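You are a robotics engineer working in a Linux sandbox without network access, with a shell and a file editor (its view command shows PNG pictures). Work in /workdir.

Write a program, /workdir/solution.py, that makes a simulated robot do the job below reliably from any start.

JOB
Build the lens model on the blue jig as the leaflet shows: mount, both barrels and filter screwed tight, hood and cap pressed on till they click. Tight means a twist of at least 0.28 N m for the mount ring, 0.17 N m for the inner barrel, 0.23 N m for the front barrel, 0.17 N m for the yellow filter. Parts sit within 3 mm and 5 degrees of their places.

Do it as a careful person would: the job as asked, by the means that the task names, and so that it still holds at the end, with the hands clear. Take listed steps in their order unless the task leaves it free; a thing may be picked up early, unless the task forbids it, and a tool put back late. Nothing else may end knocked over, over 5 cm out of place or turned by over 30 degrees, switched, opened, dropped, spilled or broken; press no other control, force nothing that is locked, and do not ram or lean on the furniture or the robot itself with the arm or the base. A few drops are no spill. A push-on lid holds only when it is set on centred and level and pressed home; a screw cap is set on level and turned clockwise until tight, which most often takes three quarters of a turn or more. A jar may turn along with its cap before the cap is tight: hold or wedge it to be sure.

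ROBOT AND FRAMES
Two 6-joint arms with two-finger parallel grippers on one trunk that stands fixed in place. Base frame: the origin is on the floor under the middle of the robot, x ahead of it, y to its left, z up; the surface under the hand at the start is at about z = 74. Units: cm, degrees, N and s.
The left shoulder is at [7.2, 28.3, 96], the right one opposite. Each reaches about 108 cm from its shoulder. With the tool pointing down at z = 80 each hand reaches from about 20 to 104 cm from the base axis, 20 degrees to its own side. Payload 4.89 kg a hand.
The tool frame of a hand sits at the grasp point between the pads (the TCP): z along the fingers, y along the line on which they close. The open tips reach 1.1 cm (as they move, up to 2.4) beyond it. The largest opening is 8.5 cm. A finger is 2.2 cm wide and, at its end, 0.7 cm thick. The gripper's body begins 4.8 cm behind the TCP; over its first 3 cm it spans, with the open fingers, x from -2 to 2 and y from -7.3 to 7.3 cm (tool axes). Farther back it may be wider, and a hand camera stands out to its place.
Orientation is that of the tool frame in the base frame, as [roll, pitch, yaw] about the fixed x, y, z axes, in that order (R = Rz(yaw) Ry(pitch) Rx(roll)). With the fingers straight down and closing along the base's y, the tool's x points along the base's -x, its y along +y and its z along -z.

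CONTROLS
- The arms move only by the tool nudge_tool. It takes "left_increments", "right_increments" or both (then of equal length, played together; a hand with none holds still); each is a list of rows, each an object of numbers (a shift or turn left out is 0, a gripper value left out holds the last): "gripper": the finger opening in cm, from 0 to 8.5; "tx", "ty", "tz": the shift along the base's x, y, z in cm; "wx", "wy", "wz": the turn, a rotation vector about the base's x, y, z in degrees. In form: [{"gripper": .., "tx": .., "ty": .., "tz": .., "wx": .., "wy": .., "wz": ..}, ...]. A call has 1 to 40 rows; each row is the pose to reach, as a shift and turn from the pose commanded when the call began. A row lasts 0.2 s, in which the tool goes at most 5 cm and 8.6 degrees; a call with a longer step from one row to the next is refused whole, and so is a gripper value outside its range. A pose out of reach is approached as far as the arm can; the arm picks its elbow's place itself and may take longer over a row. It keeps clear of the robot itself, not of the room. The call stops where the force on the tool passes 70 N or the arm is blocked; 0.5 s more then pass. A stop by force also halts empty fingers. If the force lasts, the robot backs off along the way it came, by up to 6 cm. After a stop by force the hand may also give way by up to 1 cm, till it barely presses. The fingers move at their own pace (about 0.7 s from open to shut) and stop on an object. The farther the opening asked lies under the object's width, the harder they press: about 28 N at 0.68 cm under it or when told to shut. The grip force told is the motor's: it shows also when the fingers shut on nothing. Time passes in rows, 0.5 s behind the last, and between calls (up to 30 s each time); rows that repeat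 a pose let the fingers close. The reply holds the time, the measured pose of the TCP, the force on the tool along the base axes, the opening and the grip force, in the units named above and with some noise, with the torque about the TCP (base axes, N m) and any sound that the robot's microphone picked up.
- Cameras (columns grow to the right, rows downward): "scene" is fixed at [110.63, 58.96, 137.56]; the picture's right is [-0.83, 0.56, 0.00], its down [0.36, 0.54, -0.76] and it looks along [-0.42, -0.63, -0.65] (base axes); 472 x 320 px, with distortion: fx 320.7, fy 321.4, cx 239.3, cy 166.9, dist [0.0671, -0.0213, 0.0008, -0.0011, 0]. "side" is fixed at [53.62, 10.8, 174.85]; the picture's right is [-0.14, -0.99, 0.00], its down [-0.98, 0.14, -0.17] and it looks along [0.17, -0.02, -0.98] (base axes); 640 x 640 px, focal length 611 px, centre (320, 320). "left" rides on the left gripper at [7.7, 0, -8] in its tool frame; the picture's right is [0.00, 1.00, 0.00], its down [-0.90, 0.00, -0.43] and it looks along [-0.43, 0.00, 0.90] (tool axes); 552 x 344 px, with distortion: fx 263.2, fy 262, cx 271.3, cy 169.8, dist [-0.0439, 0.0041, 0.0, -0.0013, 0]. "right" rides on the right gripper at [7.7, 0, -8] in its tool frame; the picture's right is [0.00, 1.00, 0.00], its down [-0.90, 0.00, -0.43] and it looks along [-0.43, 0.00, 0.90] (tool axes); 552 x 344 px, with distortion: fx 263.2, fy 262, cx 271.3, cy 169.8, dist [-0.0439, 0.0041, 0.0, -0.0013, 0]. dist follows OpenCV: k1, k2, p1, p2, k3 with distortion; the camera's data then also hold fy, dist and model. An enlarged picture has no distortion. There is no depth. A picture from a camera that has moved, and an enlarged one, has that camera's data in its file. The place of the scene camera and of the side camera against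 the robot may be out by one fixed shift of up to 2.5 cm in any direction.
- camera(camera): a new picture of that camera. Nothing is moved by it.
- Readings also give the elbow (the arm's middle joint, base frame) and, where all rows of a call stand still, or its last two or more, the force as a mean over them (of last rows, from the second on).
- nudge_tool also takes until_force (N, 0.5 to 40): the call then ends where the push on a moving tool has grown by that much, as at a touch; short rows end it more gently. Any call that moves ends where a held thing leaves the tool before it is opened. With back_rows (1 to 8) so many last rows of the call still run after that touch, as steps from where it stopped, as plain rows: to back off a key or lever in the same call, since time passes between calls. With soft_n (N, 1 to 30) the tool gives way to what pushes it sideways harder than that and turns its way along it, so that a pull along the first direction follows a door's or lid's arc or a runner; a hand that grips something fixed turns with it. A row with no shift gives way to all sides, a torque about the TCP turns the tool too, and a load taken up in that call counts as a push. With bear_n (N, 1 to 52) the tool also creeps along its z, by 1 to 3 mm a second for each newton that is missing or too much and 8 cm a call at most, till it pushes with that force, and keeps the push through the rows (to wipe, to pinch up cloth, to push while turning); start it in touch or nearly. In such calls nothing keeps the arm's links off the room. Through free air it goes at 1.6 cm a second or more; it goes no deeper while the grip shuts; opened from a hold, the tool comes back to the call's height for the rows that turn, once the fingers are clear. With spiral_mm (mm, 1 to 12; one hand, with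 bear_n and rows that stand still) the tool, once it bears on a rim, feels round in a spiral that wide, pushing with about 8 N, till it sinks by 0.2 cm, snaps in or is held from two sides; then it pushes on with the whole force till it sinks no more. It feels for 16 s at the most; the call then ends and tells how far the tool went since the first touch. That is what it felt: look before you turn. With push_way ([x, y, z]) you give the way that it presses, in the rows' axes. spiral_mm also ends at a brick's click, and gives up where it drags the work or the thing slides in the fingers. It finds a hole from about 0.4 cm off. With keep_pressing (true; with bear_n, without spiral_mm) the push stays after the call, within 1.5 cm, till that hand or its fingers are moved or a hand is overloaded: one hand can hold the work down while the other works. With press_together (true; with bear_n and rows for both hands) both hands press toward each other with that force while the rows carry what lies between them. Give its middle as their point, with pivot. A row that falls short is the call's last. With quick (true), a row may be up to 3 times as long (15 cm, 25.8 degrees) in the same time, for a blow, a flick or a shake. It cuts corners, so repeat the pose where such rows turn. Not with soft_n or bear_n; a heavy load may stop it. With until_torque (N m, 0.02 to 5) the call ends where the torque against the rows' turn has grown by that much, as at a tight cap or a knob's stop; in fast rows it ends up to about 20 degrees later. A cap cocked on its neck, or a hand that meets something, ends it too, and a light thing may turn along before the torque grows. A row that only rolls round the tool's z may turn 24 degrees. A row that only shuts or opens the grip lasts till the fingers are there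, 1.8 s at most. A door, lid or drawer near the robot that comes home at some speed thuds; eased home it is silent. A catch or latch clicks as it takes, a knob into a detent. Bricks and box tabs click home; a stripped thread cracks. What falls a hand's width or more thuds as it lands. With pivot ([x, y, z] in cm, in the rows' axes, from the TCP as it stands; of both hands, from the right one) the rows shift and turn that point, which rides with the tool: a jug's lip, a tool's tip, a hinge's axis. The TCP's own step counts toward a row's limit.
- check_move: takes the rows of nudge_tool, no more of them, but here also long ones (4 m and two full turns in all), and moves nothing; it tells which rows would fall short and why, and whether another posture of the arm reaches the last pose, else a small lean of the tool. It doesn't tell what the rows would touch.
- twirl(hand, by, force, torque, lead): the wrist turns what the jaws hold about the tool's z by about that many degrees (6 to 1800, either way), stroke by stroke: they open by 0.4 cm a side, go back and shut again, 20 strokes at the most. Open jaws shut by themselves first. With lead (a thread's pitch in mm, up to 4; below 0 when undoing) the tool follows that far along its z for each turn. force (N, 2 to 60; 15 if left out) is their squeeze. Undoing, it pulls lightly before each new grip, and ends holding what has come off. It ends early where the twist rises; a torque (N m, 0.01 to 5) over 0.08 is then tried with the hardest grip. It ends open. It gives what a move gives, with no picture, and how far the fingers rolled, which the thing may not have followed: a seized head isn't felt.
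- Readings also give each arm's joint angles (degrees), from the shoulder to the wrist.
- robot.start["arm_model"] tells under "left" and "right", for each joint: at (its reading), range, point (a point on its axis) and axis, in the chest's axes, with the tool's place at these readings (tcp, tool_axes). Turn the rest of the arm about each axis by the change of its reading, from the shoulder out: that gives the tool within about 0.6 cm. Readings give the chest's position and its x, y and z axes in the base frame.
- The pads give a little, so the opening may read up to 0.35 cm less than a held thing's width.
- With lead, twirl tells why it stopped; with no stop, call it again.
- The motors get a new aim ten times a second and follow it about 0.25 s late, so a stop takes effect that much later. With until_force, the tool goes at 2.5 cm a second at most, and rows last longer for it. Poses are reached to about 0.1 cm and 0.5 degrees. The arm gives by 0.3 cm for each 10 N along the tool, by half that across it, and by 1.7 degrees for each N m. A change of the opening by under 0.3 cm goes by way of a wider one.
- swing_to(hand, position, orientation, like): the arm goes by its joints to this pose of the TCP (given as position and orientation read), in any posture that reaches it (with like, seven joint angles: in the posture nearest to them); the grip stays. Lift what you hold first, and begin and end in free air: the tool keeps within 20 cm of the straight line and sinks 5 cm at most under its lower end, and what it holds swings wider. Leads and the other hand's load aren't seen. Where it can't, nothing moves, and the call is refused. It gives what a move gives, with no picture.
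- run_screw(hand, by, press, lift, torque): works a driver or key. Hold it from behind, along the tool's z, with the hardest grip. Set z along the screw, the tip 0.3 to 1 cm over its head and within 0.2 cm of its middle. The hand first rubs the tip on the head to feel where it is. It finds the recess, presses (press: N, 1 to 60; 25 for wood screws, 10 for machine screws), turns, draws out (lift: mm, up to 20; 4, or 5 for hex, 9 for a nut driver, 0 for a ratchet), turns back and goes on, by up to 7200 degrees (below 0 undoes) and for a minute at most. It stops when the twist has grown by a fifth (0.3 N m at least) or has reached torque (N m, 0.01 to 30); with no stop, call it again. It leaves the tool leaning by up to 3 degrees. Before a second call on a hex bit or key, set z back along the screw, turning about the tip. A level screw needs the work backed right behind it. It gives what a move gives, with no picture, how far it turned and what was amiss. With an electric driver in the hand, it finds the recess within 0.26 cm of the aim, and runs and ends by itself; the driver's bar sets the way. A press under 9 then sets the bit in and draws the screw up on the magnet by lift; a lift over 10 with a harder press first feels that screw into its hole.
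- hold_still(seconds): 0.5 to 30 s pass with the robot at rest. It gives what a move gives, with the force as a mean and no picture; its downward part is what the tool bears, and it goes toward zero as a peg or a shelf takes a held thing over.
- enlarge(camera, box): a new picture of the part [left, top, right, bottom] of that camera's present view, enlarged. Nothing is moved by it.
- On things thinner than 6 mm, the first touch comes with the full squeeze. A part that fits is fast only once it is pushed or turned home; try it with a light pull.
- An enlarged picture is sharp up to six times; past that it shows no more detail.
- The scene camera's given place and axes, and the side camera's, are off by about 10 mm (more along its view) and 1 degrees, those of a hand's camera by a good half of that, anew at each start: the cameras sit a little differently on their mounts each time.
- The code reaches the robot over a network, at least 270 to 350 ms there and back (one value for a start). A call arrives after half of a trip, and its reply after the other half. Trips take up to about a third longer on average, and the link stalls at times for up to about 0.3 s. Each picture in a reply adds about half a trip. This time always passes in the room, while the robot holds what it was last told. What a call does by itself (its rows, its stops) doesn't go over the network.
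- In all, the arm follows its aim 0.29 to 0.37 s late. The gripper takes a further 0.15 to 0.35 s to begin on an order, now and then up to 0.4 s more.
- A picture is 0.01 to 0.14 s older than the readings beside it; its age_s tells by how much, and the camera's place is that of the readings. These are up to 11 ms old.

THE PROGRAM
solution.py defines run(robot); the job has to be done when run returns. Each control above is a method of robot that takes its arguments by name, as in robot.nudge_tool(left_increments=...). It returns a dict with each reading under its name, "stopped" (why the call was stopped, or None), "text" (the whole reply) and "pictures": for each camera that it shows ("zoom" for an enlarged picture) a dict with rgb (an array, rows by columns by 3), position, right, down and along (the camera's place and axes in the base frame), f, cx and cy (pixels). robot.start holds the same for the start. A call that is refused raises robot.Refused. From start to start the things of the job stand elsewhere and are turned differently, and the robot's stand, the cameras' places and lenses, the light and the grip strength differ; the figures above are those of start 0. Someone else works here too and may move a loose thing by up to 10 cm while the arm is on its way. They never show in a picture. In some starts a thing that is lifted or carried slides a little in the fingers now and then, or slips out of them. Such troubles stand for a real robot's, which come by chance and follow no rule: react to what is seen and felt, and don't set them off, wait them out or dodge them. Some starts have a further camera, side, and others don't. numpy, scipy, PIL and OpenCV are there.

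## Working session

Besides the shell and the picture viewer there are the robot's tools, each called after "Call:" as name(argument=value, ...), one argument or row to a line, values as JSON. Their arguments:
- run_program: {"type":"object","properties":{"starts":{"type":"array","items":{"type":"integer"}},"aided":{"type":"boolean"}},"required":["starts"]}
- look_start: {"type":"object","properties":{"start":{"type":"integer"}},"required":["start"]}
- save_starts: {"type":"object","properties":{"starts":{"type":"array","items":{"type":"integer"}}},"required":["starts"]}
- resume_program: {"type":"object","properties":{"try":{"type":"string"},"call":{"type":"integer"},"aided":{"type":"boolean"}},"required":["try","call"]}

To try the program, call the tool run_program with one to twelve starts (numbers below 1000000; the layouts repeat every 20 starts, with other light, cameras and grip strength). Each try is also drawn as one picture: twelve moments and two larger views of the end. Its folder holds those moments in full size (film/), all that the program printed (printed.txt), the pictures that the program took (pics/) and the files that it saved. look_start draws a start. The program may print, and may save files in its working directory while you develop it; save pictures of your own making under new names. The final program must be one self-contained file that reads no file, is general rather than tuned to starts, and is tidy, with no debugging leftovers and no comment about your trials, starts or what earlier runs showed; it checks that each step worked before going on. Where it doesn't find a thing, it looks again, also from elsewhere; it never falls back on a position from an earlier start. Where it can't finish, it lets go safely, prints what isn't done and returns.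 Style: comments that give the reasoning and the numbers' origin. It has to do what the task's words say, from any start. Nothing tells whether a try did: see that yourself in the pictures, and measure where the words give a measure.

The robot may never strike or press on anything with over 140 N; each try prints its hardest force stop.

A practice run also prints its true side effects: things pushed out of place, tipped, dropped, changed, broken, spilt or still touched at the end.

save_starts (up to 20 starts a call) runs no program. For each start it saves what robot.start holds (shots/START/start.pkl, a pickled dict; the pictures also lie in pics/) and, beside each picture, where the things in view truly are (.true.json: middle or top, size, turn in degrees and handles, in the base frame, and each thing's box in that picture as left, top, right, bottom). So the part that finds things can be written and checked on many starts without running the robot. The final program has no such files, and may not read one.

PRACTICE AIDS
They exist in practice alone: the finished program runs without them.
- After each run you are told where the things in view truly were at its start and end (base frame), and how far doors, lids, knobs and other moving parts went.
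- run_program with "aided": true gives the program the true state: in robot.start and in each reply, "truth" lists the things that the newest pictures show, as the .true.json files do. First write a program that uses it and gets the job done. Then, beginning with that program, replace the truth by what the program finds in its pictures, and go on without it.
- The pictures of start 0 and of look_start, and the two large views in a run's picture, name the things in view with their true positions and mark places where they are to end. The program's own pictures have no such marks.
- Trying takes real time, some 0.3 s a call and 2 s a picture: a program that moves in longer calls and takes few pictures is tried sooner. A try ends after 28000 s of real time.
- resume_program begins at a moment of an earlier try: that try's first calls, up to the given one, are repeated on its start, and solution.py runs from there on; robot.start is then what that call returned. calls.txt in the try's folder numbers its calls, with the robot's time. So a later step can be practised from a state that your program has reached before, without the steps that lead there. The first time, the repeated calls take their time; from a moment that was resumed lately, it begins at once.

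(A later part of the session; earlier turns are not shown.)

```bash
cd /workdir; ls; ls work src runs; cat src/a_motion.py
```

```text
pics
runs
shots
solution.py
src
start0
work
runs:
002_start0
003_start0
004_start0
005_start0
006_start0
007_start14
008_start14
009_start14
010_start3
010_start4
010_start7
010_start9

src:
a_motion.py

work:
base.py
base2.py
cal0.py
leaf.png
m.png
m1.png
mont.py
reach.py
scenes0.png
scenes1.png
import numpy as np, cv2, time, pickle
from scipy.ndimage import gaussian_filter1d, map_coordinates
from scipy.optimize import least_squares
from scipy.spatial.transform import Rotation
UP = np.array([0.0, 0.0, 1.0])
DOWN = np.diag([-1.0, 1.0, -1.0])

def turn(vector):
    return Rotation.from_rotvec(vector, degrees=True).as_matrix()
def turn_of(matrix):
    return Rotation.from_matrix(matrix).as_rotvec(degrees=True)
def wrap(degrees):
    return (degrees + 180) % 360 - 180
def heading(degrees):
    a = np.radians(degrees)
    return np.stack([np.cos(a), np.sin(a), 0 * a], -1)
def at(xy, z):
    return np.array([xy[0], xy[1], z], float)
def attitude(yaw, lean=0.0, towards=0.0):
    return turn(lean * heading(towards - 90)) @ turn(yaw * UP) @ DOWN
def tip_length(opening):
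    return 1.07 + np.sqrt(5.75 ** 2 - (opening / 2 - 0.55) ** 2) - 4.4

class View:
    def __init__(self, picture, mount_error=np.zeros(6)):
        self.picture = picture
        self.rgb = picture['rgb'].astype(np.float32)
        left, _, right = np.linalg.svd(np.array([picture[k] for k in ('right', 'down', 'along')]).T)
        axes = left @ right
        self.origin = picture['position'] + axes @ mount_error[:3]
        self.axes = axes @ turn(mount_error[3:])
        self.focal = np.array([picture['f'], picture.get('fy', picture['f'])])
        self.centre = np.array([picture['cx'], picture['cy']])
        self.dist = picture.get('dist')
    def project(self, points):
        q = (points - self.origin) @ self.axes
        xy = q[..., :2] / np.maximum(q[..., 2:], 1e-3)
        if self.dist is not None:
            k1, k2, p1, p2, k3 = self.dist
            x, y = xy[..., 0], xy[..., 1]
            r2 = np.minimum(x * x + y * y, 3.0)
            radial = 1 + r2 * (k1 + r2 * (k2 + r2 * k3))
            xy = np.stack([x * radial + 2 * p1 * x * y + p2 * (r2 + 2 * x * x), y * radial + p1 * (r2 + 2 * y * y) + 2 * p2 * x * y], -1)
        return xy * self.focal + self.centre
    def onto(self, pixels, z):
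        rays = np.c_[(pixels - self.centre) / self.focal, np.ones(len(pixels))] @ self.axes.T
        return self.origin + rays * (z - self.origin[2]) / rays[:, 2:]
    def sample(self, image, points):
        uv = self.project(points).astype(np.float32)
        return cv2.remap(image, uv[..., 0], uv[..., 1], cv2.INTER_LINEAR, borderMode=cv2.BORDER_REPLICATE)
    def sees(self, points):
        uv = self.project(points)
        return (uv >= 0).all(-1) & (uv <= np.array(self.rgb.shape[1::-1]) - 1).all(-1)

class Hand:
    def __init__(self, robot, name):
        self.robot, self.name = robot, name
        self.mount_error = np.zeros(6)
        self.read(robot.start)
        self.aim, self.aim_axes = self.position, self.axes
        model = robot.start['arm_model'][name]
        joints = np.array(model['point']) + robot.start['chest position']
        across = np.array(model['axis'][1])
        def flat(v):
            return np.linalg.norm(v - (v @ across) * across)
        self.base = joints[0]
        self.arm_length = flat(joints[3] - joints[1]) + flat(joints[4] - joints[3])
        self.side = (joints[6] - joints[0]) @ across
        self.wrist_link = np.linalg.norm(joints[6] - joints[5])
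        self.tool_length = np.linalg.norm(np.array(model['tcp']) - model['point'][6])
        self.lens = View(robot.start['pictures'][name])
        self.lens.origin = (self.lens.origin - self.position) @ self.axes
        self.lens.axes = self.axes.T @ self.lens.axes
    def read(self, reply):
        self.reply = reply
        self.position = np.array(reply[self.name + '_position'])
        self.axes = Rotation.from_euler('xyz', reply[self.name + '_orientation'], degrees=True).as_matrix()
        self.opening = reply[self.name + '_grip_width']
        self.force = np.array(reply[self.name + '_force'])
    def bearing(self, point):
        d = point[:2] - self.base[:2]
        return np.degrees(np.arctan2(d[1], d[0]) - np.arcsin(self.side / np.linalg.norm(d)))
    def posture(self, position, axes):
        wrist = position - self.tool_length * axes[:, 2]
        link = np.cross(axes[:, 2], heading(self.bearing(wrist) + 90))
        link /= np.linalg.norm(link)
        d = wrist - self.wrist_link * link - self.base
        spare = self.arm_length - np.sqrt(d @ d - self.side ** 2)
        roll = np.degrees(np.arctan2(-axes[:, 1] @ link, -axes[:, 0] @ link))
        return spare, roll
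    def reaches(self, position, axes):
        spare, roll = self.posture(position, axes)
        return spare > 0.5 and abs(roll) < 171
    def within_reach(self, position, axes):
        position = np.array(position, float)
        while self.posture(position, axes)[0] < 0.6:
            position -= 0.5 * heading(self.bearing(position))
        return position
    def move(self, position=None, axes=None, grip=None, pace=4.5, wait=0, **options):
        position = self.aim if position is None else np.array(position, float)
        axes = self.aim_axes if axes is None else axes
        roll = self.posture(position, axes)[1] - self.posture(self.aim, self.aim_axes)[1]
        if abs(roll) > 150:
            self.move((self.aim + position) / 2, self.aim_axes @ turn(-roll / 2 * UP))
        shift, swing = position - self.aim, turn_of(axes @ self.aim_axes.T)
        count = int(max(1, np.ceil(np.linalg.norm(shift) / pace), np.ceil(np.linalg.norm(swing) / 8.2)))
        shares = list(np.arange(1, count + 1) / count)
        if np.linalg.norm(shift) / count > 1.0:
            shares[-1:] = [1 - rest / count for rest in (0.4, 0.12, 0.03, 0)]
        rows = [dict(zip(('tx', 'ty', 'tz', 'wx', 'wy', 'wz'), (share * np.r_[shift, swing]).tolist()))
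                for share in shares + [1.0] * wait]
        if grip is not None:
            for row in rows:
                row['gripper'] = float(grip)
        self.read(self.robot.nudge_tool(**{self.name + '_increments': rows}, **options))
        stopped = bool(self.reply['stopped'])
        exact = not stopped and 'bear_n' not in options and np.linalg.norm(self.position - position) < 0.6
        self.aim = (self.position + position) / 2 if exact else self.position
        self.aim_axes = self.axes
        return stopped
    def look(self, point, radius):
        local = (point - self.position) @ self.axes
        size = np.array(self.lens.rgb.shape[1::-1])
        half = self.lens.focal[0] * radius / ((local - self.lens.origin) @ self.lens.axes[:, 2]) * size / size[1]
        half = np.minimum(half, size / 2)
        middle = np.clip(self.lens.project(local), half, size - half)
        box = np.r_[middle - half, middle + half].round().astype(int).tolist()
        return View(self.robot.enlarge(camera=self.name, box=box)['pictures']['zoom'], self.mount_error)
    def overview(self):
        return View(self.robot.camera(camera=self.name)['pictures'][self.name], self.mount_error)
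```

```bash
cd /workdir; tail -n 90 solution.py; echo ------; cat work/cal0.py; echo -----; cat work/base2.py
```

```text
        d = wrist - self.wrist_link * link - self.base
        spare = self.arm_length - np.sqrt(d @ d - self.side ** 2)
        roll = np.degrees(np.arctan2(-axes[:, 1] @ link, -axes[:, 0] @ link))
        return spare, roll
    def reaches(self, position, axes):
        spare, roll = self.posture(position, axes)
        return spare > 0.5 and abs(roll) < 171
    def within_reach(self, position, axes):
        position = np.array(position, float)
        while self.posture(position, axes)[0] < 0.6:
            position -= 0.5 * heading(self.bearing(position))
        return position
    def move(self, position=None, axes=None, grip=None, pace=4.5, wait=0, **options):
        position = self.aim if position is None else np.array(position, float)
        axes = self.aim_axes if axes is None else axes
        roll = self.posture(position, axes)[1] - self.posture(self.aim, self.aim_axes)[1]
        if abs(roll) > 150:
            self.move((self.aim + position) / 2, self.aim_axes @ turn(-roll / 2 * UP))
        shift, swing = position - self.aim, turn_of(axes @ self.aim_axes.T)
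        count = int(max(1, np.ceil(np.linalg.norm(shift) / pace), np.ceil(np.linalg.norm(swing) / 8.2)))
        shares = list(np.arange(1, count + 1) / count)
        if np.linalg.norm(shift) / count > 1.0:
            shares[-1:] = [1 - rest / count for rest in (0.4, 0.12, 0.03, 0)]
        rows = [dict(zip(('tx', 'ty', 'tz', 'wx', 'wy', 'wz'), (share * np.r_[shift, swing]).tolist()))
                for share in shares + [1.0] * wait]
        if grip is not None:
            for row in rows:
                row['gripper'] = float(grip)
        self.read(self.robot.nudge_tool(**{self.name + '_increments': rows}, **options))
        stopped = bool(self.reply['stopped'])
        exact = not stopped and 'bear_n' not in options and np.linalg.norm(self.position - position) < 0.6
        self.aim = (self.position + position) / 2 if exact else self.position
        self.aim_axes = self.axes
        return stopped
    def look(self, point, radius):
        local = (point - self.position) @ self.axes
        size = np.array(self.lens.rgb.shape[1::-1])
        half = self.lens.focal[0] * radius / ((local - self.lens.origin) @ self.lens.axes[:, 2]) * size / size[1]
        half = np.minimum(half, size / 2)
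        middle = np.clip(self.lens.project(local), half, size - half)
        box = np.r_[middle - half, middle + half].round().astype(int).tolist()
        return View(self.robot.enlarge(camera=self.name, box=box)['pictures']['zoom'], self.mount_error)
    def overview(self):
        return View(self.robot.camera(camera=self.name)['pictures'][self.name], self.mount_error)
def run(robot):
    t0=time.time()
    D=dict(survey=[],cal=[],close=[],zoom=[])
    H=[Hand(robot,'left'),Hand(robot,'right')]
    def truth():
        return {t['name']:t for t in robot.check_move(left_increments=[dict(tx=0.0)]).get('truth',[])}
    T={t['name']:t for t in robot.start['truth']}
    H[1].move([50,-40,104],attitude(0))
    for h,y in zip(H,(24,-12)):
        for x,lean in ((46,0),(64,0),(82,10)):
            h.move([x,y,104],attitude(0,lean,0))
            v=h.overview(); D['survey'].append((h.name,v.picture))
        h.move([50,h.base[1],104],attitude(0))
    # jig: blue blob
    best=None
    for n,p in D['survey']:
        v=View(p)
        g=np.stack(np.meshgrid(np.arange(55,96,.2),np.arange(-15,30,.2),[75.5],indexing='ij'),-1)[:,:,0]
        im=v.sample(v.rgb,g); blue=((im[...,2]>1.25*im[...,0]+5)&v.sees(g)).astype(np.float32)
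        s=cv2.blur(blue,(50,50)); s=cv2.GaussianBlur(s,(0,0),5); i,j=np.unravel_index(s.argmax(),s.shape)
        if best is None or s.max()>best[0]: best=(s.max(),g[i,j])
    J=at(best[1],75.9); print('jig',best,time.time()-t0); D['J']=J
    for h in H:
        az=h.bearing(J)
        for roll,up,off in ((0,7,0),(-65,19,4),(-130,7,0),(0,22,-5),(65,12,-3),(130,9,3)):
            R=attitude(az+roll)
            P=h.within_reach(J+up*UP+off*heading(az+90)-1*heading(az),R)
            h.move(P,R); 
            print(h.name,roll,(h.position-P).round(2),np.round(h.posture(h.position,h.axes),1),h.reply[h.name+'_joint angles'])
            D['cal'].append((h.name,h.look(J,4.5).picture))
        if h is H[0]:
            h.move(h.within_reach(J+7*UP,attitude(0)),attitude(0))
        mine=[n for n in T if min(H,key=lambda k:np.linalg.norm(k.base[:2]-T[n]['centre'][:2])) is h]
        while mine:
            n=min(mine,key=lambda n:np.linalg.norm(h.position[:2]-T[n]['centre'][:2])); mine.remove(n)
            c=np.array(T[n]['centre']); R=attitude(np.random.uniform(-30,30))
            P=h.within_reach(at(c,82),R)
            h.move(P,R,grip=T[n]['size'][0]+1.4)
            v=h.look(c,4.2); tr=truth(); T.update(tr)
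            D['close'].append((h.name,n,v.picture,dict(T)))
        h.move(h.position+[-5,0,10])
        h.move([50,h.base[1],104],attitude(0))
    D['T0']={t['name']:t for t in robot.start['truth']}; D['T']=T
    h.move(grip=0,wait=1); print('grip',h.reply['right_grip_force'])
    pickle.dump(D,open('data.pkl','wb'))
    print(time.time()-t0, list(T))
------
import numpy as np, cv2, pickle, glob, sys
from scipy.spatial.transform import Rotation as Rot
from scipy.optimize import least_squares
from scipy.ndimage import map_coordinates, gaussian_filter1d
def cam(p,d):
    A=np.array([p['right'],p['down'],p['along']]).T
    U,_,V=np.linalg.svd(A); A=U@V
    return p['position']+A@d[:3], A@Rot.from_rotvec(d[3:6]).as_matrix()
def proj(p,d,X):
    o,A=cam(p,d); q=(X-o)@A
    return np.stack([p['cx']+p['f']*q[...,0]/q[...,2],p['cy']+p['f']*q[...,1]/q[...,2]],-1)
def back(p,d,uv,z):
    o,A=cam(p,d)
    r=np.stack([(uv[...,0]-p['cx'])/p['f'],(uv[...,1]-p['cy'])/p['f'],np.ones(uv.shape[:-1])],-1)@A.T
    return o+r*((z-o[2])/r[...,2:])
def edges(p,d,c,R,band):
    a=np.linspace(0,2*np.pi,90,endpoint=False); rr=np.arange(R-band,R+band,0.01)
    X=c+rr[None,:,None]*np.stack([np.cos(a),np.sin(a),0*a],-1)[:,None,:]
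    uv=proj(p,d,X)
    im=p['rgb'].astype(float); ch=im[...,0]
    s=map_coordinates(ch,[uv[...,1],uv[...,0]],order=1,cval=np.nan)
    g=-gaussian_filter1d(s,3,axis=1,order=1)
    ok=np.isfinite(g).all(1); g=np.nan_to_num(g)
    k=g.argmax(1)
    return uv[np.arange(len(a)),k][ok]
def coarse(p,J):
    d=np.zeros(6)
    g=np.arange(-4.5,4.5,0.05); X=np.stack(np.meshgrid(g,g,indexing='ij')+(np.zeros((len(g),len(g))),),-1)+J
    uv=proj(p,d,X).astype(np.float32)
    im=cv2.remap(p['rgb'].astype(np.float32),uv[...,0],uv[...,1],1,borderMode=cv2.BORDER_REPLICATE)
    ch=im[...,0]/(im[...,2]+5)
    k=np.arange(-60,61)*0.05; r=np.hypot(*np.meshgrid(k,k))
    K=((r>2.05)&(r<2.5))*1.0; K/=K.sum(); O=(((r>2.6)&(r<3.0))|((r>1.4)&(r<1.8)))*1.0; K-=O/O.sum()
    s=cv2.filter2D(ch,-1,K); i,j=np.unravel_index(s.argmax(),s.shape)
    return X[i,j]
if __name__=='__main__':
  for h in ('left','right'):
    ps=[pickle.load(open(f,'rb')) for f in sorted(glob.glob(f'runs/005_start0/cal_{h}_*.pkl'))]
    J=np.array([78.3,5.2,75.8])
    E=[edges(p,np.zeros(6),coarse(p,J),2.5,0.3) for p in ps]
    def res(x,ps,E):
        return np.concatenate([np.linalg.norm(back(p,x,e,x[8])[:,:2]-x[6:8],axis=1)-x[9] for p,e in zip(ps,E)])
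    x=np.r_[np.zeros(6),J,2.5]
    for it in range(2):
        s=least_squares(res,x,args=(ps,E),loss='cauchy',f_scale=0.02,x_scale=[1,1,1,.05,.05,.05,1,1,1,1]); x=s.x
        E=[edges(p,x,x[6:9],x[9],0.15) for p in ps]
        print(h,x[:3].round(3),np.degrees(x[3:6]).round(2),x[6:].round(3),np.median(abs(s.fun)))
    for p,e in zip(ps,E):
        P=back(p,x,e,x[8])[:,:2]
        t=least_squares(lambda y:np.linalg.norm(P-y[:2],axis=1)-y[2],x[[6,7,9]],loss='cauchy',f_scale=0.02)
        print('   ',(t.x-x[[6,7,9]]).round(3),np.median(abs(t.fun)).round(3))
    for sub in ([0,1,2,3,7,8,10,11],[0,1,3,5,8],[0,2,4,6,8,10],[1,3,5,7,9,11]):
        s=least_squares(res,x,args=([ps[i] for i in sub],[E[i] for i in sub]),loss='cauchy',f_scale=0.02,x_scale=[1,1,1,.05,.05,.05,1,1,1,1]); y=s.x
        print('  sub',y[:3].round(3),np.degrees(y[3:6]).round(2),y[6:].round(3))
-----
import numpy as np, cv2, time, pickle
from scipy.spatial.transform import Rotation as Rot
def save(n,p):
    cv2.imwrite(n+'.png',p['rgb'][...,::-1])
    pickle.dump(p,open(n+'.pkl','wb'))
def Rdown(yaw=0,tilt=0):
    return Rot.from_euler('z',yaw,degrees=True)*Rot.from_euler('xyz',[180,0,180],degrees=True)*Rot.from_euler('y',tilt,degrees=True)
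def project(p,X):
    d=np.asarray(X,float)-p['position']
    x,y,z=d@p['right'],d@p['down'],d@p['along']
    return np.stack([p['cx']+p['f']*x/z,p['cy']+p.get('fy',p['f'])*y/z],-1)
def tip(w): return 1.07+np.sqrt(5.75**2-(w/2-0.55)**2)-4.4
class Arm:
    def __init__(s,robot,h):
        s.robot=robot; s.h=h; s.r=robot.start; s.sync()
    def sync(s):
        s.p=np.array(s.r[s.h+'_position']); s.R=Rot.from_euler('xyz',s.r[s.h+'_orientation'],degrees=True)
    def show(s,tag):
        r=s.r;h=s.h
        extra=[l for l in r['text'].split('\n') if not l.startswith(('left','right','chest','time_s'))]
        print(f"{tag:10s} t={r['time_s']} p={r[h+'_position']} o={r[h+'_orientation']} F={r[h+'_force']} T={r[h+'_torque']} w={r[h+'_grip_width']} g={r[h+'_grip_force']} j6={r[h+'_joint angles'][6]}",extra)
    def go(s,p,R=None,g=None,v=4.5,w=8.0,hold=0,ease=True,**kw):
        R=s.R if R is None else R
        p=np.array(p,float)
        d=p-s.p; rv=(R*s.R.inv()).as_rotvec(degrees=True)
        n=int(max(1,np.ceil(np.linalg.norm(d)/v),np.ceil(np.linalg.norm(rv)/w)))
        fr=list(np.arange(1,n+1)/n)
        if ease and np.linalg.norm(d)/n>0.8: fr=fr[:-1]+[1-k/n for k in (.45,.18,.06,.02,0)]
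        rows=[]
        for k in fr+[1]*hold:
            a=d*k; b=rv*k
            row=dict(tx=a[0],ty=a[1],tz=a[2],wx=b[0],wy=b[1],wz=b[2])
            if g is not None: row['gripper']=g
            rows.append({k:float(v) for k,v in row.items()})
        s.r=s.robot.nudge_tool(**{s.h+'_increments':rows},**kw)
        if 'heard' in s.r: print('   HEARD',s.r['heard'])
        s.sync()
        if not (s.r['stopped'] or 'bear_n' in kw or np.linalg.norm(s.p-p)>0.6): s.p=(s.p+p)/2
        if 'bear_n' in kw: s.p[2]-=0.03*s.r[s.h+'_force'][2]*0
        return s.r
    def call(s,name,**kw):
        s.r=getattr(s.robot,name)(**kw); s.sync(); return s.r
    def fine(s,p,R=None):
        s.go(p,R,v=1)
        for k in range(5):
            e=np.array(s.r[s.h+'_position'])-p
            if abs(e).max()<0.07: break
            s.go(p,R)
TIP={'mount ring':.6,'small lens cell':1.15,'inner barrel':2.6,'scale ring':.2,'ribbed focus ring':.4,'aperture ring':.2,'iris unit':.75,'large lens cell':.65,'front barrel':1.8,'yellow filter':.5,'lens hood':1.2,'hood cap':.6}
J=np.array([78.03,5.02,75.87])
def truth(robot,n):
    for c in ('scene','side'):
        for t in robot.camera(camera=c)['truth']:
            if t['name']==n: return t
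def pick(robot,A,n,yaw=0):
    t=truth(robot,n); c=t['centre']
    A.go([A.p[0],A.p[1],max(A.p[2],92)])
    A.go([c[0],c[1],92],Rdown(yaw))
    for k in range(4):
        t=truth(robot,n); c=t['centre']; D=t['size'][0]
        z=74+TIP[n]+tip(D)
        A.go([c[0],c[1],82],Rdown(yaw),g=D+1.2)
        A.go([c[0],c[1],z+1],v=1,until_force=6)
        A.fine(np.array([c[0],c[1],z]),Rdown(yaw))
        A.go(A.p,g=0,hold=1); A.show('grasp '+n)
        off=A.r[A.h+'_position'][2]-74
        if abs(A.r[A.h+'_grip_width']-D)<0.3: break
        A.go([c[0],c[1],82],g=D+1.2)
    A.go([c[0],c[1],z+4],v=2)
    return off
def snap(robot,A,name,X,s=6):
    p=robot.camera(camera=A.h)['pictures'][A.h]
    u,v=project(p,X); s=263*s/np.linalg.norm(X-p['position'])
    z=robot.enlarge(camera=A.h,box=[int(max(0,u-s)),int(max(0,v-s*.7)),int(min(552,u+s)),int(min(344,v+s*.7))])
    save(name,z['pictures']['zoom'])
def snapscene(robot,name,X):
    p=robot.start['pictures'].get('scene') or robot.camera(camera='scene')['pictures']['scene']
    u,v=project(p,X)
    z=robot.enlarge(camera='scene',box=[int(u-39),int(v-26),int(u+39),int(v+26)])
    save(name,z['pictures']['zoom'])
```

```bash
cd /workdir; python3 - <<'E'
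import pickle, numpy as np
s=pickle.load(open('shots/0/start.pkl','rb'))
np.set_printoptions(precision=3,suppress=True)
print(s.keys())
for h in ('left','right'):
    m=s['arm_model'][h]
    for k,v in m.items(): print(h,k,np.array(v))
E
cat runs/010_start4/printed.txt; cat work/reach.py; ls shots/0 shots/0/pics; cat shots/0/pics/*scene.true.json | head -c 1500
```

```text
dict_keys(['stopped', 'text', 'time_s', 'left_position', 'left_orientation', 'left_force', 'left_torque', 'left_grip_width', 'left_grip_force', 'left_joint angles', 'left_elbow', 'right_position', 'right_orientation', 'right_force', 'right_torque', 'right_grip_width', 'right_grip_force', 'right_joint angles', 'right_elbow', 'chest position', 'chest axes', 'pictures', 'arm_model'])
left at [ -5.05  15.67   0.    93.08 108.75  90.    -5.06]
left range [[-170.  170.]
 [ -95.  112.]
 [   0.    0.]
 [   2.  164.]
 [ -66.  273.]
 [-170.  170.]
 [-175.  175.]]
left point [[ 6.   42.    0.  ]
 [ 7.21 28.25  0.  ]
 [ 7.21 28.25  0.  ]
 [17.49 42.31 40.92]
 [54.47 45.58 28.32]
 [55.59 32.93 28.32]
 [65.55 33.8  18.32]]
left axis [[ 0.     0.    -1.   ]
 [-0.088  0.996  0.   ]
 [ 0.     0.     0.   ]
 [-0.088  0.996  0.   ]
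 [ 0.088 -0.996  0.   ]
 [ 0.996  0.088  0.   ]
 [-0.     0.     1.   ]]
left slides [False False False False False False False]
left tcp [65.55 33.8   4.12]
left tool_axes [[-1.  0. -0.]
 [ 0.  1. -0.]
 [ 0. -0. -1.]]
right at [ -5.38   8.56   0.    96.85 105.42  90.01  -5.37]
right range [[-170.  170.]
 [ -95.  112.]
 [   0.    0.]
 [   2.  164.]
 [ -66.  273.]
 [-170.  170.]
 [-175.  175.]]
right point [[  6.   -42.     0.  ]
 [  7.29 -28.26   0.  ]
 [  7.29 -28.26   0.  ]
 [ 12.37 -41.9   42.03]
 [ 49.99 -45.44  31.6 ]
 [ 51.18 -32.8   31.6 ]
 [ 61.14 -33.74  21.6 ]]
right axis [[ 0.     0.     1.   ]
 [ 0.094  0.996  0.   ]
 [ 0.     0.     0.   ]
 [ 0.094  0.996  0.   ]
 [-0.094 -0.996  0.   ]
 [-0.996  0.094 -0.   ]
 [ 0.    -0.    -1.   ]]
right slides [False False False False False False False]
right tcp [ 61.14 -33.74   7.4 ]
right tool_axes [[-1.  0.  0.]
 [ 0.  1. -0.]
 [ 0. -0. -1.]]
jig (np.float32(0.6244593), array([82.6, 11. , 75.5])) 19.19050884246826
left 0 [-0.06 -0.02  0.06] [15.3  0.3] [12.7, 53.3, 0.0, 57.9, 110.8, 89.9, 0.3]
left -65 [-0.11 -0.04  0.02] [ 14.7 -67.8] [9.9, 47.0, 0.0, 51.6, 98.7, 89.9, -67.8]
left -130 [ 0.08 -0.08  0.  ] [  15.2 -130.2] [12.8, 53.4, 0.0, 57.8, 111.2, 90.0, -130.2]
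left 0 [-0.13 -0.   -0.03] [12.6  3.7] [16.3, 49.2, 0.0, 43.3, 92.7, 90.1, 3.7]
left 65 [ 0.03  0.01 -0.01] [14.4 67. ] [14.7, 51.7, 0.0, 53.5, 105.0, 89.7, 66.9]
left 130 [0.06 0.17 0.07] [ 15.6 127.8] [10.4, 51.5, 0.0, 58.2, 109.7, 90.0, 127.8]
right 0 [-0.21  0.01  0.  ] [ 4.9 -0.3] [26.5, 81.7, 0.0, 1.1, 82.9, 89.9, 0.2]
right -65 [  1.46  -3.42 -11.48] [ 4.9 -2.9] [26.6, 81.3, 0.0, 1.1, 82.8, 89.9, 2.8]
right -130 [-0.07 -0.11 -0.04] [   4.8 -130. ] [26.4, 81.7, 0.0, 1.2, 83.2, 90.3, 130.0]
right 0 [ -2.17   4.04 -14.12] [   5.  -121.7] [26.2, 80.4, 0.0, 2.5, 83.3, 90.2, 121.7]
right 65 [-0.45  0.38 -0.88] [ 5.3 27.6] [24.9, 77.8, 0.0, 3.2, 81.8, 90.1, -27.6]
right 130 [ 1.17 -3.01  1.26] [ 5.1 70.3] [26.2, 79.0, 0.0, 2.0, 81.9, 89.9, -70.4]
grip 30.9
96.30985760688782 ['small lens cell', 'scale ring', 'ribbed focus ring', 'aperture ring', 'iris unit', 'large lens cell', 'mount ring', 'inner barrel', 'front barrel', 'yellow filter', 'lens hood', 'hood cap', 'leaflet']
import json,glob,numpy as np,pickle,cv2
def back(p,uv,z):
    K=np.array([[p['f'],0,p['cx']],[0,p.get('fy',p['f']),p['cy']],[0,0,1]])
    xy=cv2.undistortPoints(np.array(uv,float).reshape(-1,1,2),K,np.array(p.get('dist',[0]*5),float)).reshape(-1,2)
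    d=xy[:,:1]*p['right']+xy[:,1:]*p['down']+p['along']
    return p['position']+d*((z-p['position'][2])/d[:,2:])
for i in range(20):
    d={}
    for f in glob.glob(f'shots/{i}/pics/*.true.json'):
        for t in json.load(open(f))['things']: d[t['name']]=t
    s=pickle.load(open(f'shots/{i}/start.pkl','rb'))
    p=s['pictures']['scene']
    tt=json.load(open(f'shots/{i}/pics/000_scene.true.json'))['things']
    off=np.median([np.array(t['centre'])-back(p,[(t['box'][0]+t['box'][2])/2,(t['box'][1]+t['box'][3])/2],t['centre'][2])[0] for t in tt],0)
    im=p['rgb'].astype(int)
    m=((im[...,2]>im[...,0]+25)&(im[...,2]>im[...,1]+10)).astype(np.uint8)
    n,lab,st,c=cv2.connectedComponentsWithStats(cv2.morphologyEx(m,cv2.MORPH_CLOSE,np.ones((7,7),np.uint8)))
    mid=np.mean([t['centre'] for t in d.values()],0)
    best=min([k for k in range(1,n) if st[k,4]>300],key=lambda k:np.linalg.norm(back(p,c[k],74.7)[0]-mid))
    J=back(p,c[best],74.7)[0]+off
    B=np.array([[6,42],[6,-42]])
    far={n:np.linalg.norm(B-np.array(t['centre'][:2]),axis=1) for n,t in d.items()}
    print(i,'jig',J[:2].round(1),np.linalg.norm(B-J[:2],axis=1).round(1),'nearest part',min(np.linalg.norm(np.array(t['centre'][:2])-J[:2]) for t in d.values()).round(1),[(n,d[n]['centre'][:2],v.round(0).tolist()) for n,v in far.items() if v.min()>90], s['arm_model']['left']['point'][0],s['chest position'])
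shots/0:
pics
start.pkl

shots/0/pics:
000_left.json
000_left.png
000_left.true.json
000_right.json
000_right.png
000_right.true.json
000_scene.json
000_scene.png
000_scene.true.json
000_side.json
000_side.png
000_side.true.json
{"time_s": 0.0, "things": [{"name": "small lens cell", "centre": [87.2, -22.6, 75.1], "size": [3.2, 3.2, 2.1], "yaw": -130.0, "tilt": 0, "foot_top_z": [74.0, 76.1], "box": [151, 146, 161, 157]}, {"name": "scale ring", "centre": [90.6, 9.2, 74.5], "size": [5.2, 5.2, 1.0], "yaw": 117.0, "tilt": 0, "foot_top_z": [74.0, 75.0], "box": [181, 213, 201, 232]}, {"name": "ribbed focus ring", "centre": [74.8, 19.0, 74.9], "size": [5.5, 5.5, 1.8], "yaw": -31.0, "tilt": 0, "foot_top_z": [74.0, 75.8], "box": [253, 211, 276, 232]}, {"name": "aperture ring", "centre": [79.4, -17.3, 74.5], "size": [5.3, 5.3, 1.0], "yaw": 56.0, "tilt": 0, "foot_top_z": [74.0, 75.0], "box": [177, 148, 194, 160]}, {"name": "iris unit", "centre": [72.8, -4.1, 74.8], "size": [3.4, 3.4, 1.6], "yaw": 110.0, "tilt": 0, "foot_top_z": [74.0, 75.6], "box": [219, 163, 230, 174]}, {"name": "large lens cell", "centre": [66.3, -7.3, 74.8], "size": [3.8, 3.8, 1.6], "yaw": 44.0, "tilt": 0, "foot_top_z": [74.0, 75.6], "box": [231, 150, 243, 161]}, {"name": "mount ring", "centre": [84.7, 37.7, 74.9], "size": [5.4, 5.4, 1.9], "yaw": 101.0, "tilt": 0, "foot_top_z": [74.0, 75.9], "box": [267, 288, 294, 317]}, {"name": "inner barrel", "centre": [92.6, 19.8, 76.2], "size": [4.0, 4.0, 4.4], "yaw": -64.0, "tilt": 0, "foot_top_z": [74.0, 78.4], "box": [194, 239, 213, 266]}, {"name": "front barrel", "centre": [90.6, -7.0, 75.7], "size": [5.0, 5.0, 3.5], "yaw": 125.0, "tilt": 0, "foot_top_z": [74.0, 77.5], "box": [155, 172, 175, 193]}, {
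```

View /workdir/start0/pics/000_side.png

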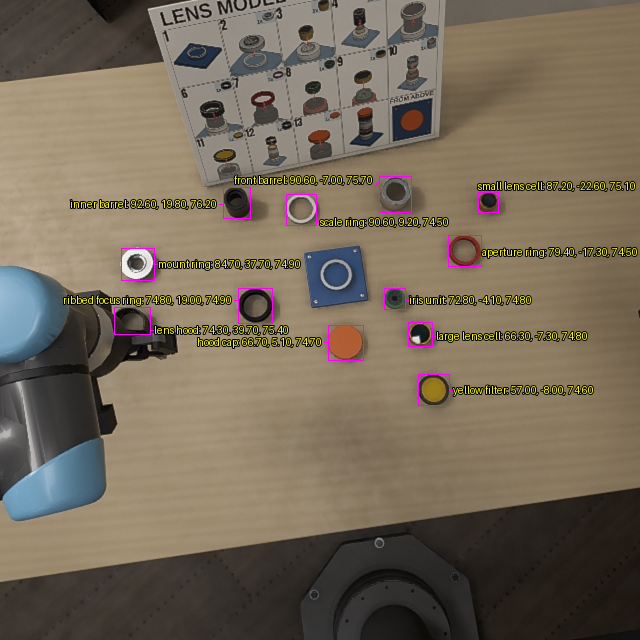

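```bash
cd /workdir; python3 - <<'E'
import pickle, numpy as np, cv2
D=pickle.load(open('runs/010_start3/data.pkl','rb'))
ims=[p['rgb'] for n,p in D['survey']]
m=np.vstack([np.hstack(ims[:3]),np.hstack(ims[3:])])
cv2.imwrite('work/m.png',m[...,::-1])
print({k:v for k,v in D['survey'][0][1].items() if k!='rgb'})
print({k:(v if k!='rgb' else v.shape) for k,v in D['cal'][0][1].items()})
for n,t in D['T'].items(): print(t)
E
```

```text
{'position': array([ 38.41,  24.04, 112.04]), 'right': array([1.4e-03, 1.0e+00, 9.0e-04]), 'down': array([ 0.9029, -0.0017,  0.4299]), 'along': array([ 4.299e-01,  3.000e-04, -9.029e-01]), 'f': 263.2, 'cx': 271.3, 'cy': 169.8, 'fy': 262.0, 'dist': array([-0.0439,  0.0041,  0.    , -0.0013,  0.    ]), 'model': 'radial', 'age_s': 0.048}
{'position': array([69.15, 12.01, 91.04]), 'right': array([0.2432, 0.97  , 0.0046]), 'down': array([ 0.8768, -0.2218,  0.4265]), 'along': array([ 0.4148, -0.0997, -0.9044]), 'f': 658.2, 'cx': 281.4, 'cy': 119.0, 'age_s': 0.048, 'rgb': (347, 552, 3)}
{'name': 'small lens cell', 'centre': [87.4, 4.9, 75.1], 'size': [3.2, 3.2, 2.1], 'yaw': 53.0, 'tilt': 0, 'foot_top_z': [74.0, 76.1]}
{'name': 'scale ring', 'centre': [75.7, -2.7, 74.5], 'size': [5.2, 5.2, 1.0], 'yaw': -13.0, 'tilt': 0, 'foot_top_z': [74.0, 75.0]}
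{'name': 'ribbed focus ring', 'centre': [56.1, 32.4, 74.9], 'size': [5.5, 5.5, 1.8], 'yaw': 100.0, 'tilt': 0, 'foot_top_z': [74.0, 75.8]}
{'name': 'aperture ring', 'centre': [62.6, 9.4, 74.5], 'size': [5.3, 5.3, 1.0], 'yaw': -168.0, 'tilt': 0, 'foot_top_z': [74.0, 75.0]}
{'name': 'iris unit', 'centre': [74.7, 34.0, 74.8], 'size': [3.4, 3.4, 1.6], 'yaw': -73.0, 'tilt': 0, 'foot_top_z': [74.0, 75.6]}
{'name': 'large lens cell', 'centre': [67.0, 21.2, 74.8], 'size': [3.8, 3.8, 1.6], 'yaw': 119.0, 'tilt': 0, 'foot_top_z': [74.0, 75.6]}
{'name': 'mount ring', 'centre': [75.2, 22.6, 74.9], 'size': [5.4, 5.4, 1.9], 'yaw': -55.0, 'tilt': 0, 'foot_top_z': [74.0, 75.9]}
{'name': 'inner barrel', 'centre': [82.8, 44.2, 76.2], 'size': [4.0, 4.0, 4.4], 'yaw': 56.0, 'tilt': 0, 'foot_top_z': [74.0, 78.4]}
{'name': 'front barrel', 'centre': [79.5, -15.8, 75.7], 'size': [5.0, 5.0, 3.5], 'yaw': 140.0, 'tilt': 0, 'foot_top_z': [74.0, 77.5]}
{'name': 'yellow filter', 'centre': [66.5, 0.7, 74.6], 'size': [5.0, 5.0, 1.2], 'yaw': 134.0, 'tilt': 0, 'foot_top_z': [74.0, 75.2]}
{'name': 'lens hood', 'centre': [105.7, 33.1, 75.4], 'size': [5.7, 5.7, 2.8], 'yaw': 60.0, 'tilt': 0, 'foot_top_z': [74.0, 76.8]}
{'name': 'hood cap', 'centre': [88.0, 19.7, 74.7], 'size': [5.7, 5.7, 1.3], 'yaw': -165.0, 'tilt': 0, 'foot_top_z': [74.0, 75.3]}
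{'name': 'leaflet', 'centre': [106.8, 5.4, 87.3], 'size': [42.0, 19.3, 26.5], 'yaw': -100.0, 'tilt': 0, 'foot_top_z': [74.0, 100.5]}
```

View /workdir/work/m.png

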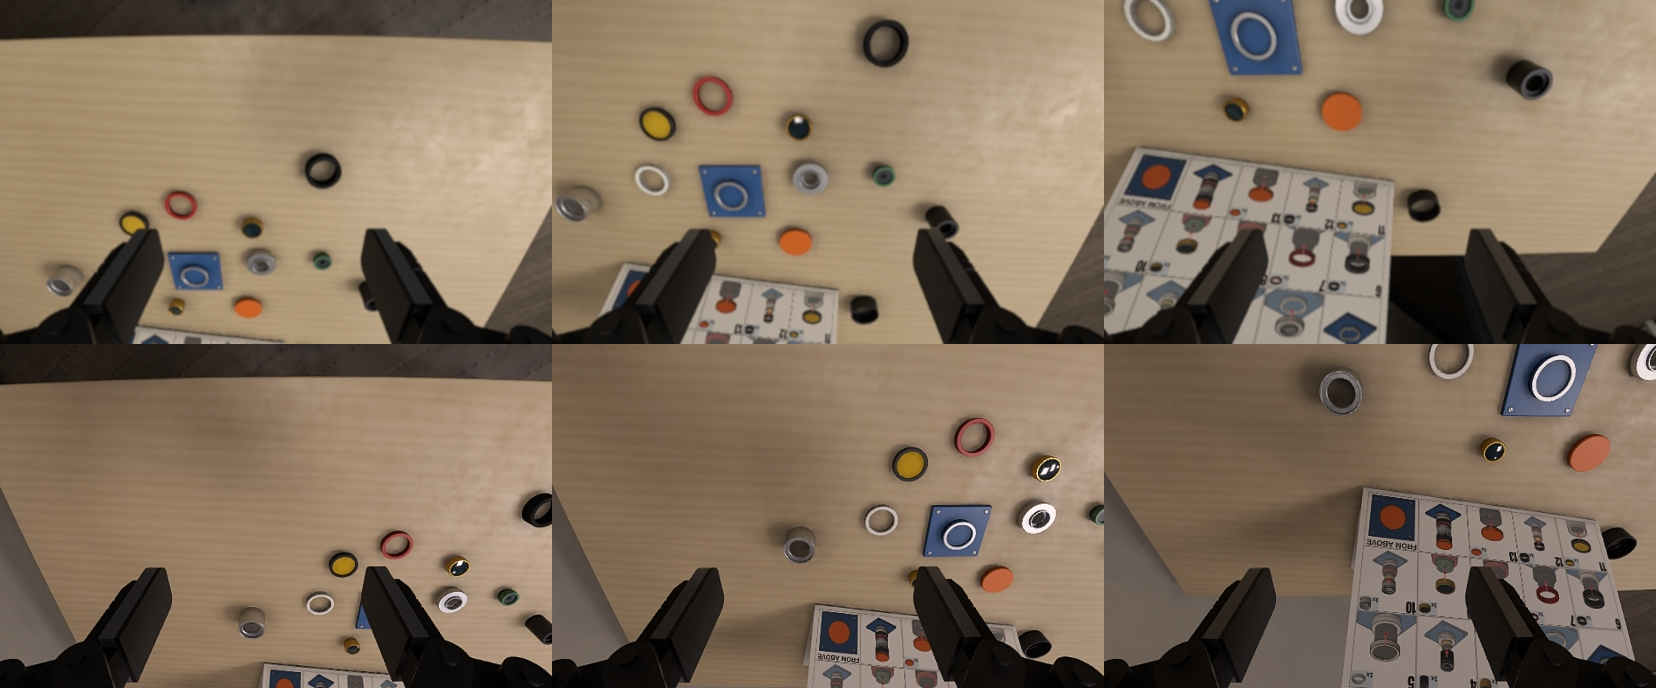

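```bash
cd /workdir; python3 - <<'E'
import pickle, numpy as np, cv2
ims=[]
for i in range(20):
    s=pickle.load(open(f'shots/{i}/start.pkl','rb'))
    ims.append(cv2.resize(s['pictures']['scene']['rgb'],(378,256),interpolation=cv2.INTER_AREA))
m=np.vstack([np.hstack(ims[i:i+5]) for i in range(0,20,5)])
cv2.imwrite('work/m.png',m[...,::-1])
rows=[]
names=['mount ring','small lens cell','inner barrel','scale ring','ribbed focus ring','aperture ring','iris unit','large lens cell','front barrel','yellow filter','lens hood','hood cap']
for s in (3,4,7,9):
    D=pickle.load(open(f'runs/010_start{s}/data.pkl','rb'))
    d={n:p for h,n,p,t in D['close']}
    print(s,[n for n in names if n not in d])
    ims=[cv2.resize(d[n]['rgb'],(300,188),interpolation=cv2.INTER_AREA) if n in d else np.zeros((188,300,3),np.uint8) for n in names]
    rows+= [np.hstack(ims[:6]),np.hstack(ims[6:])]
cv2.imwrite('work/m1.png',np.vstack(rows)[...,::-1])
E
```

```text
3 []
4 []
7 []
9 []
```

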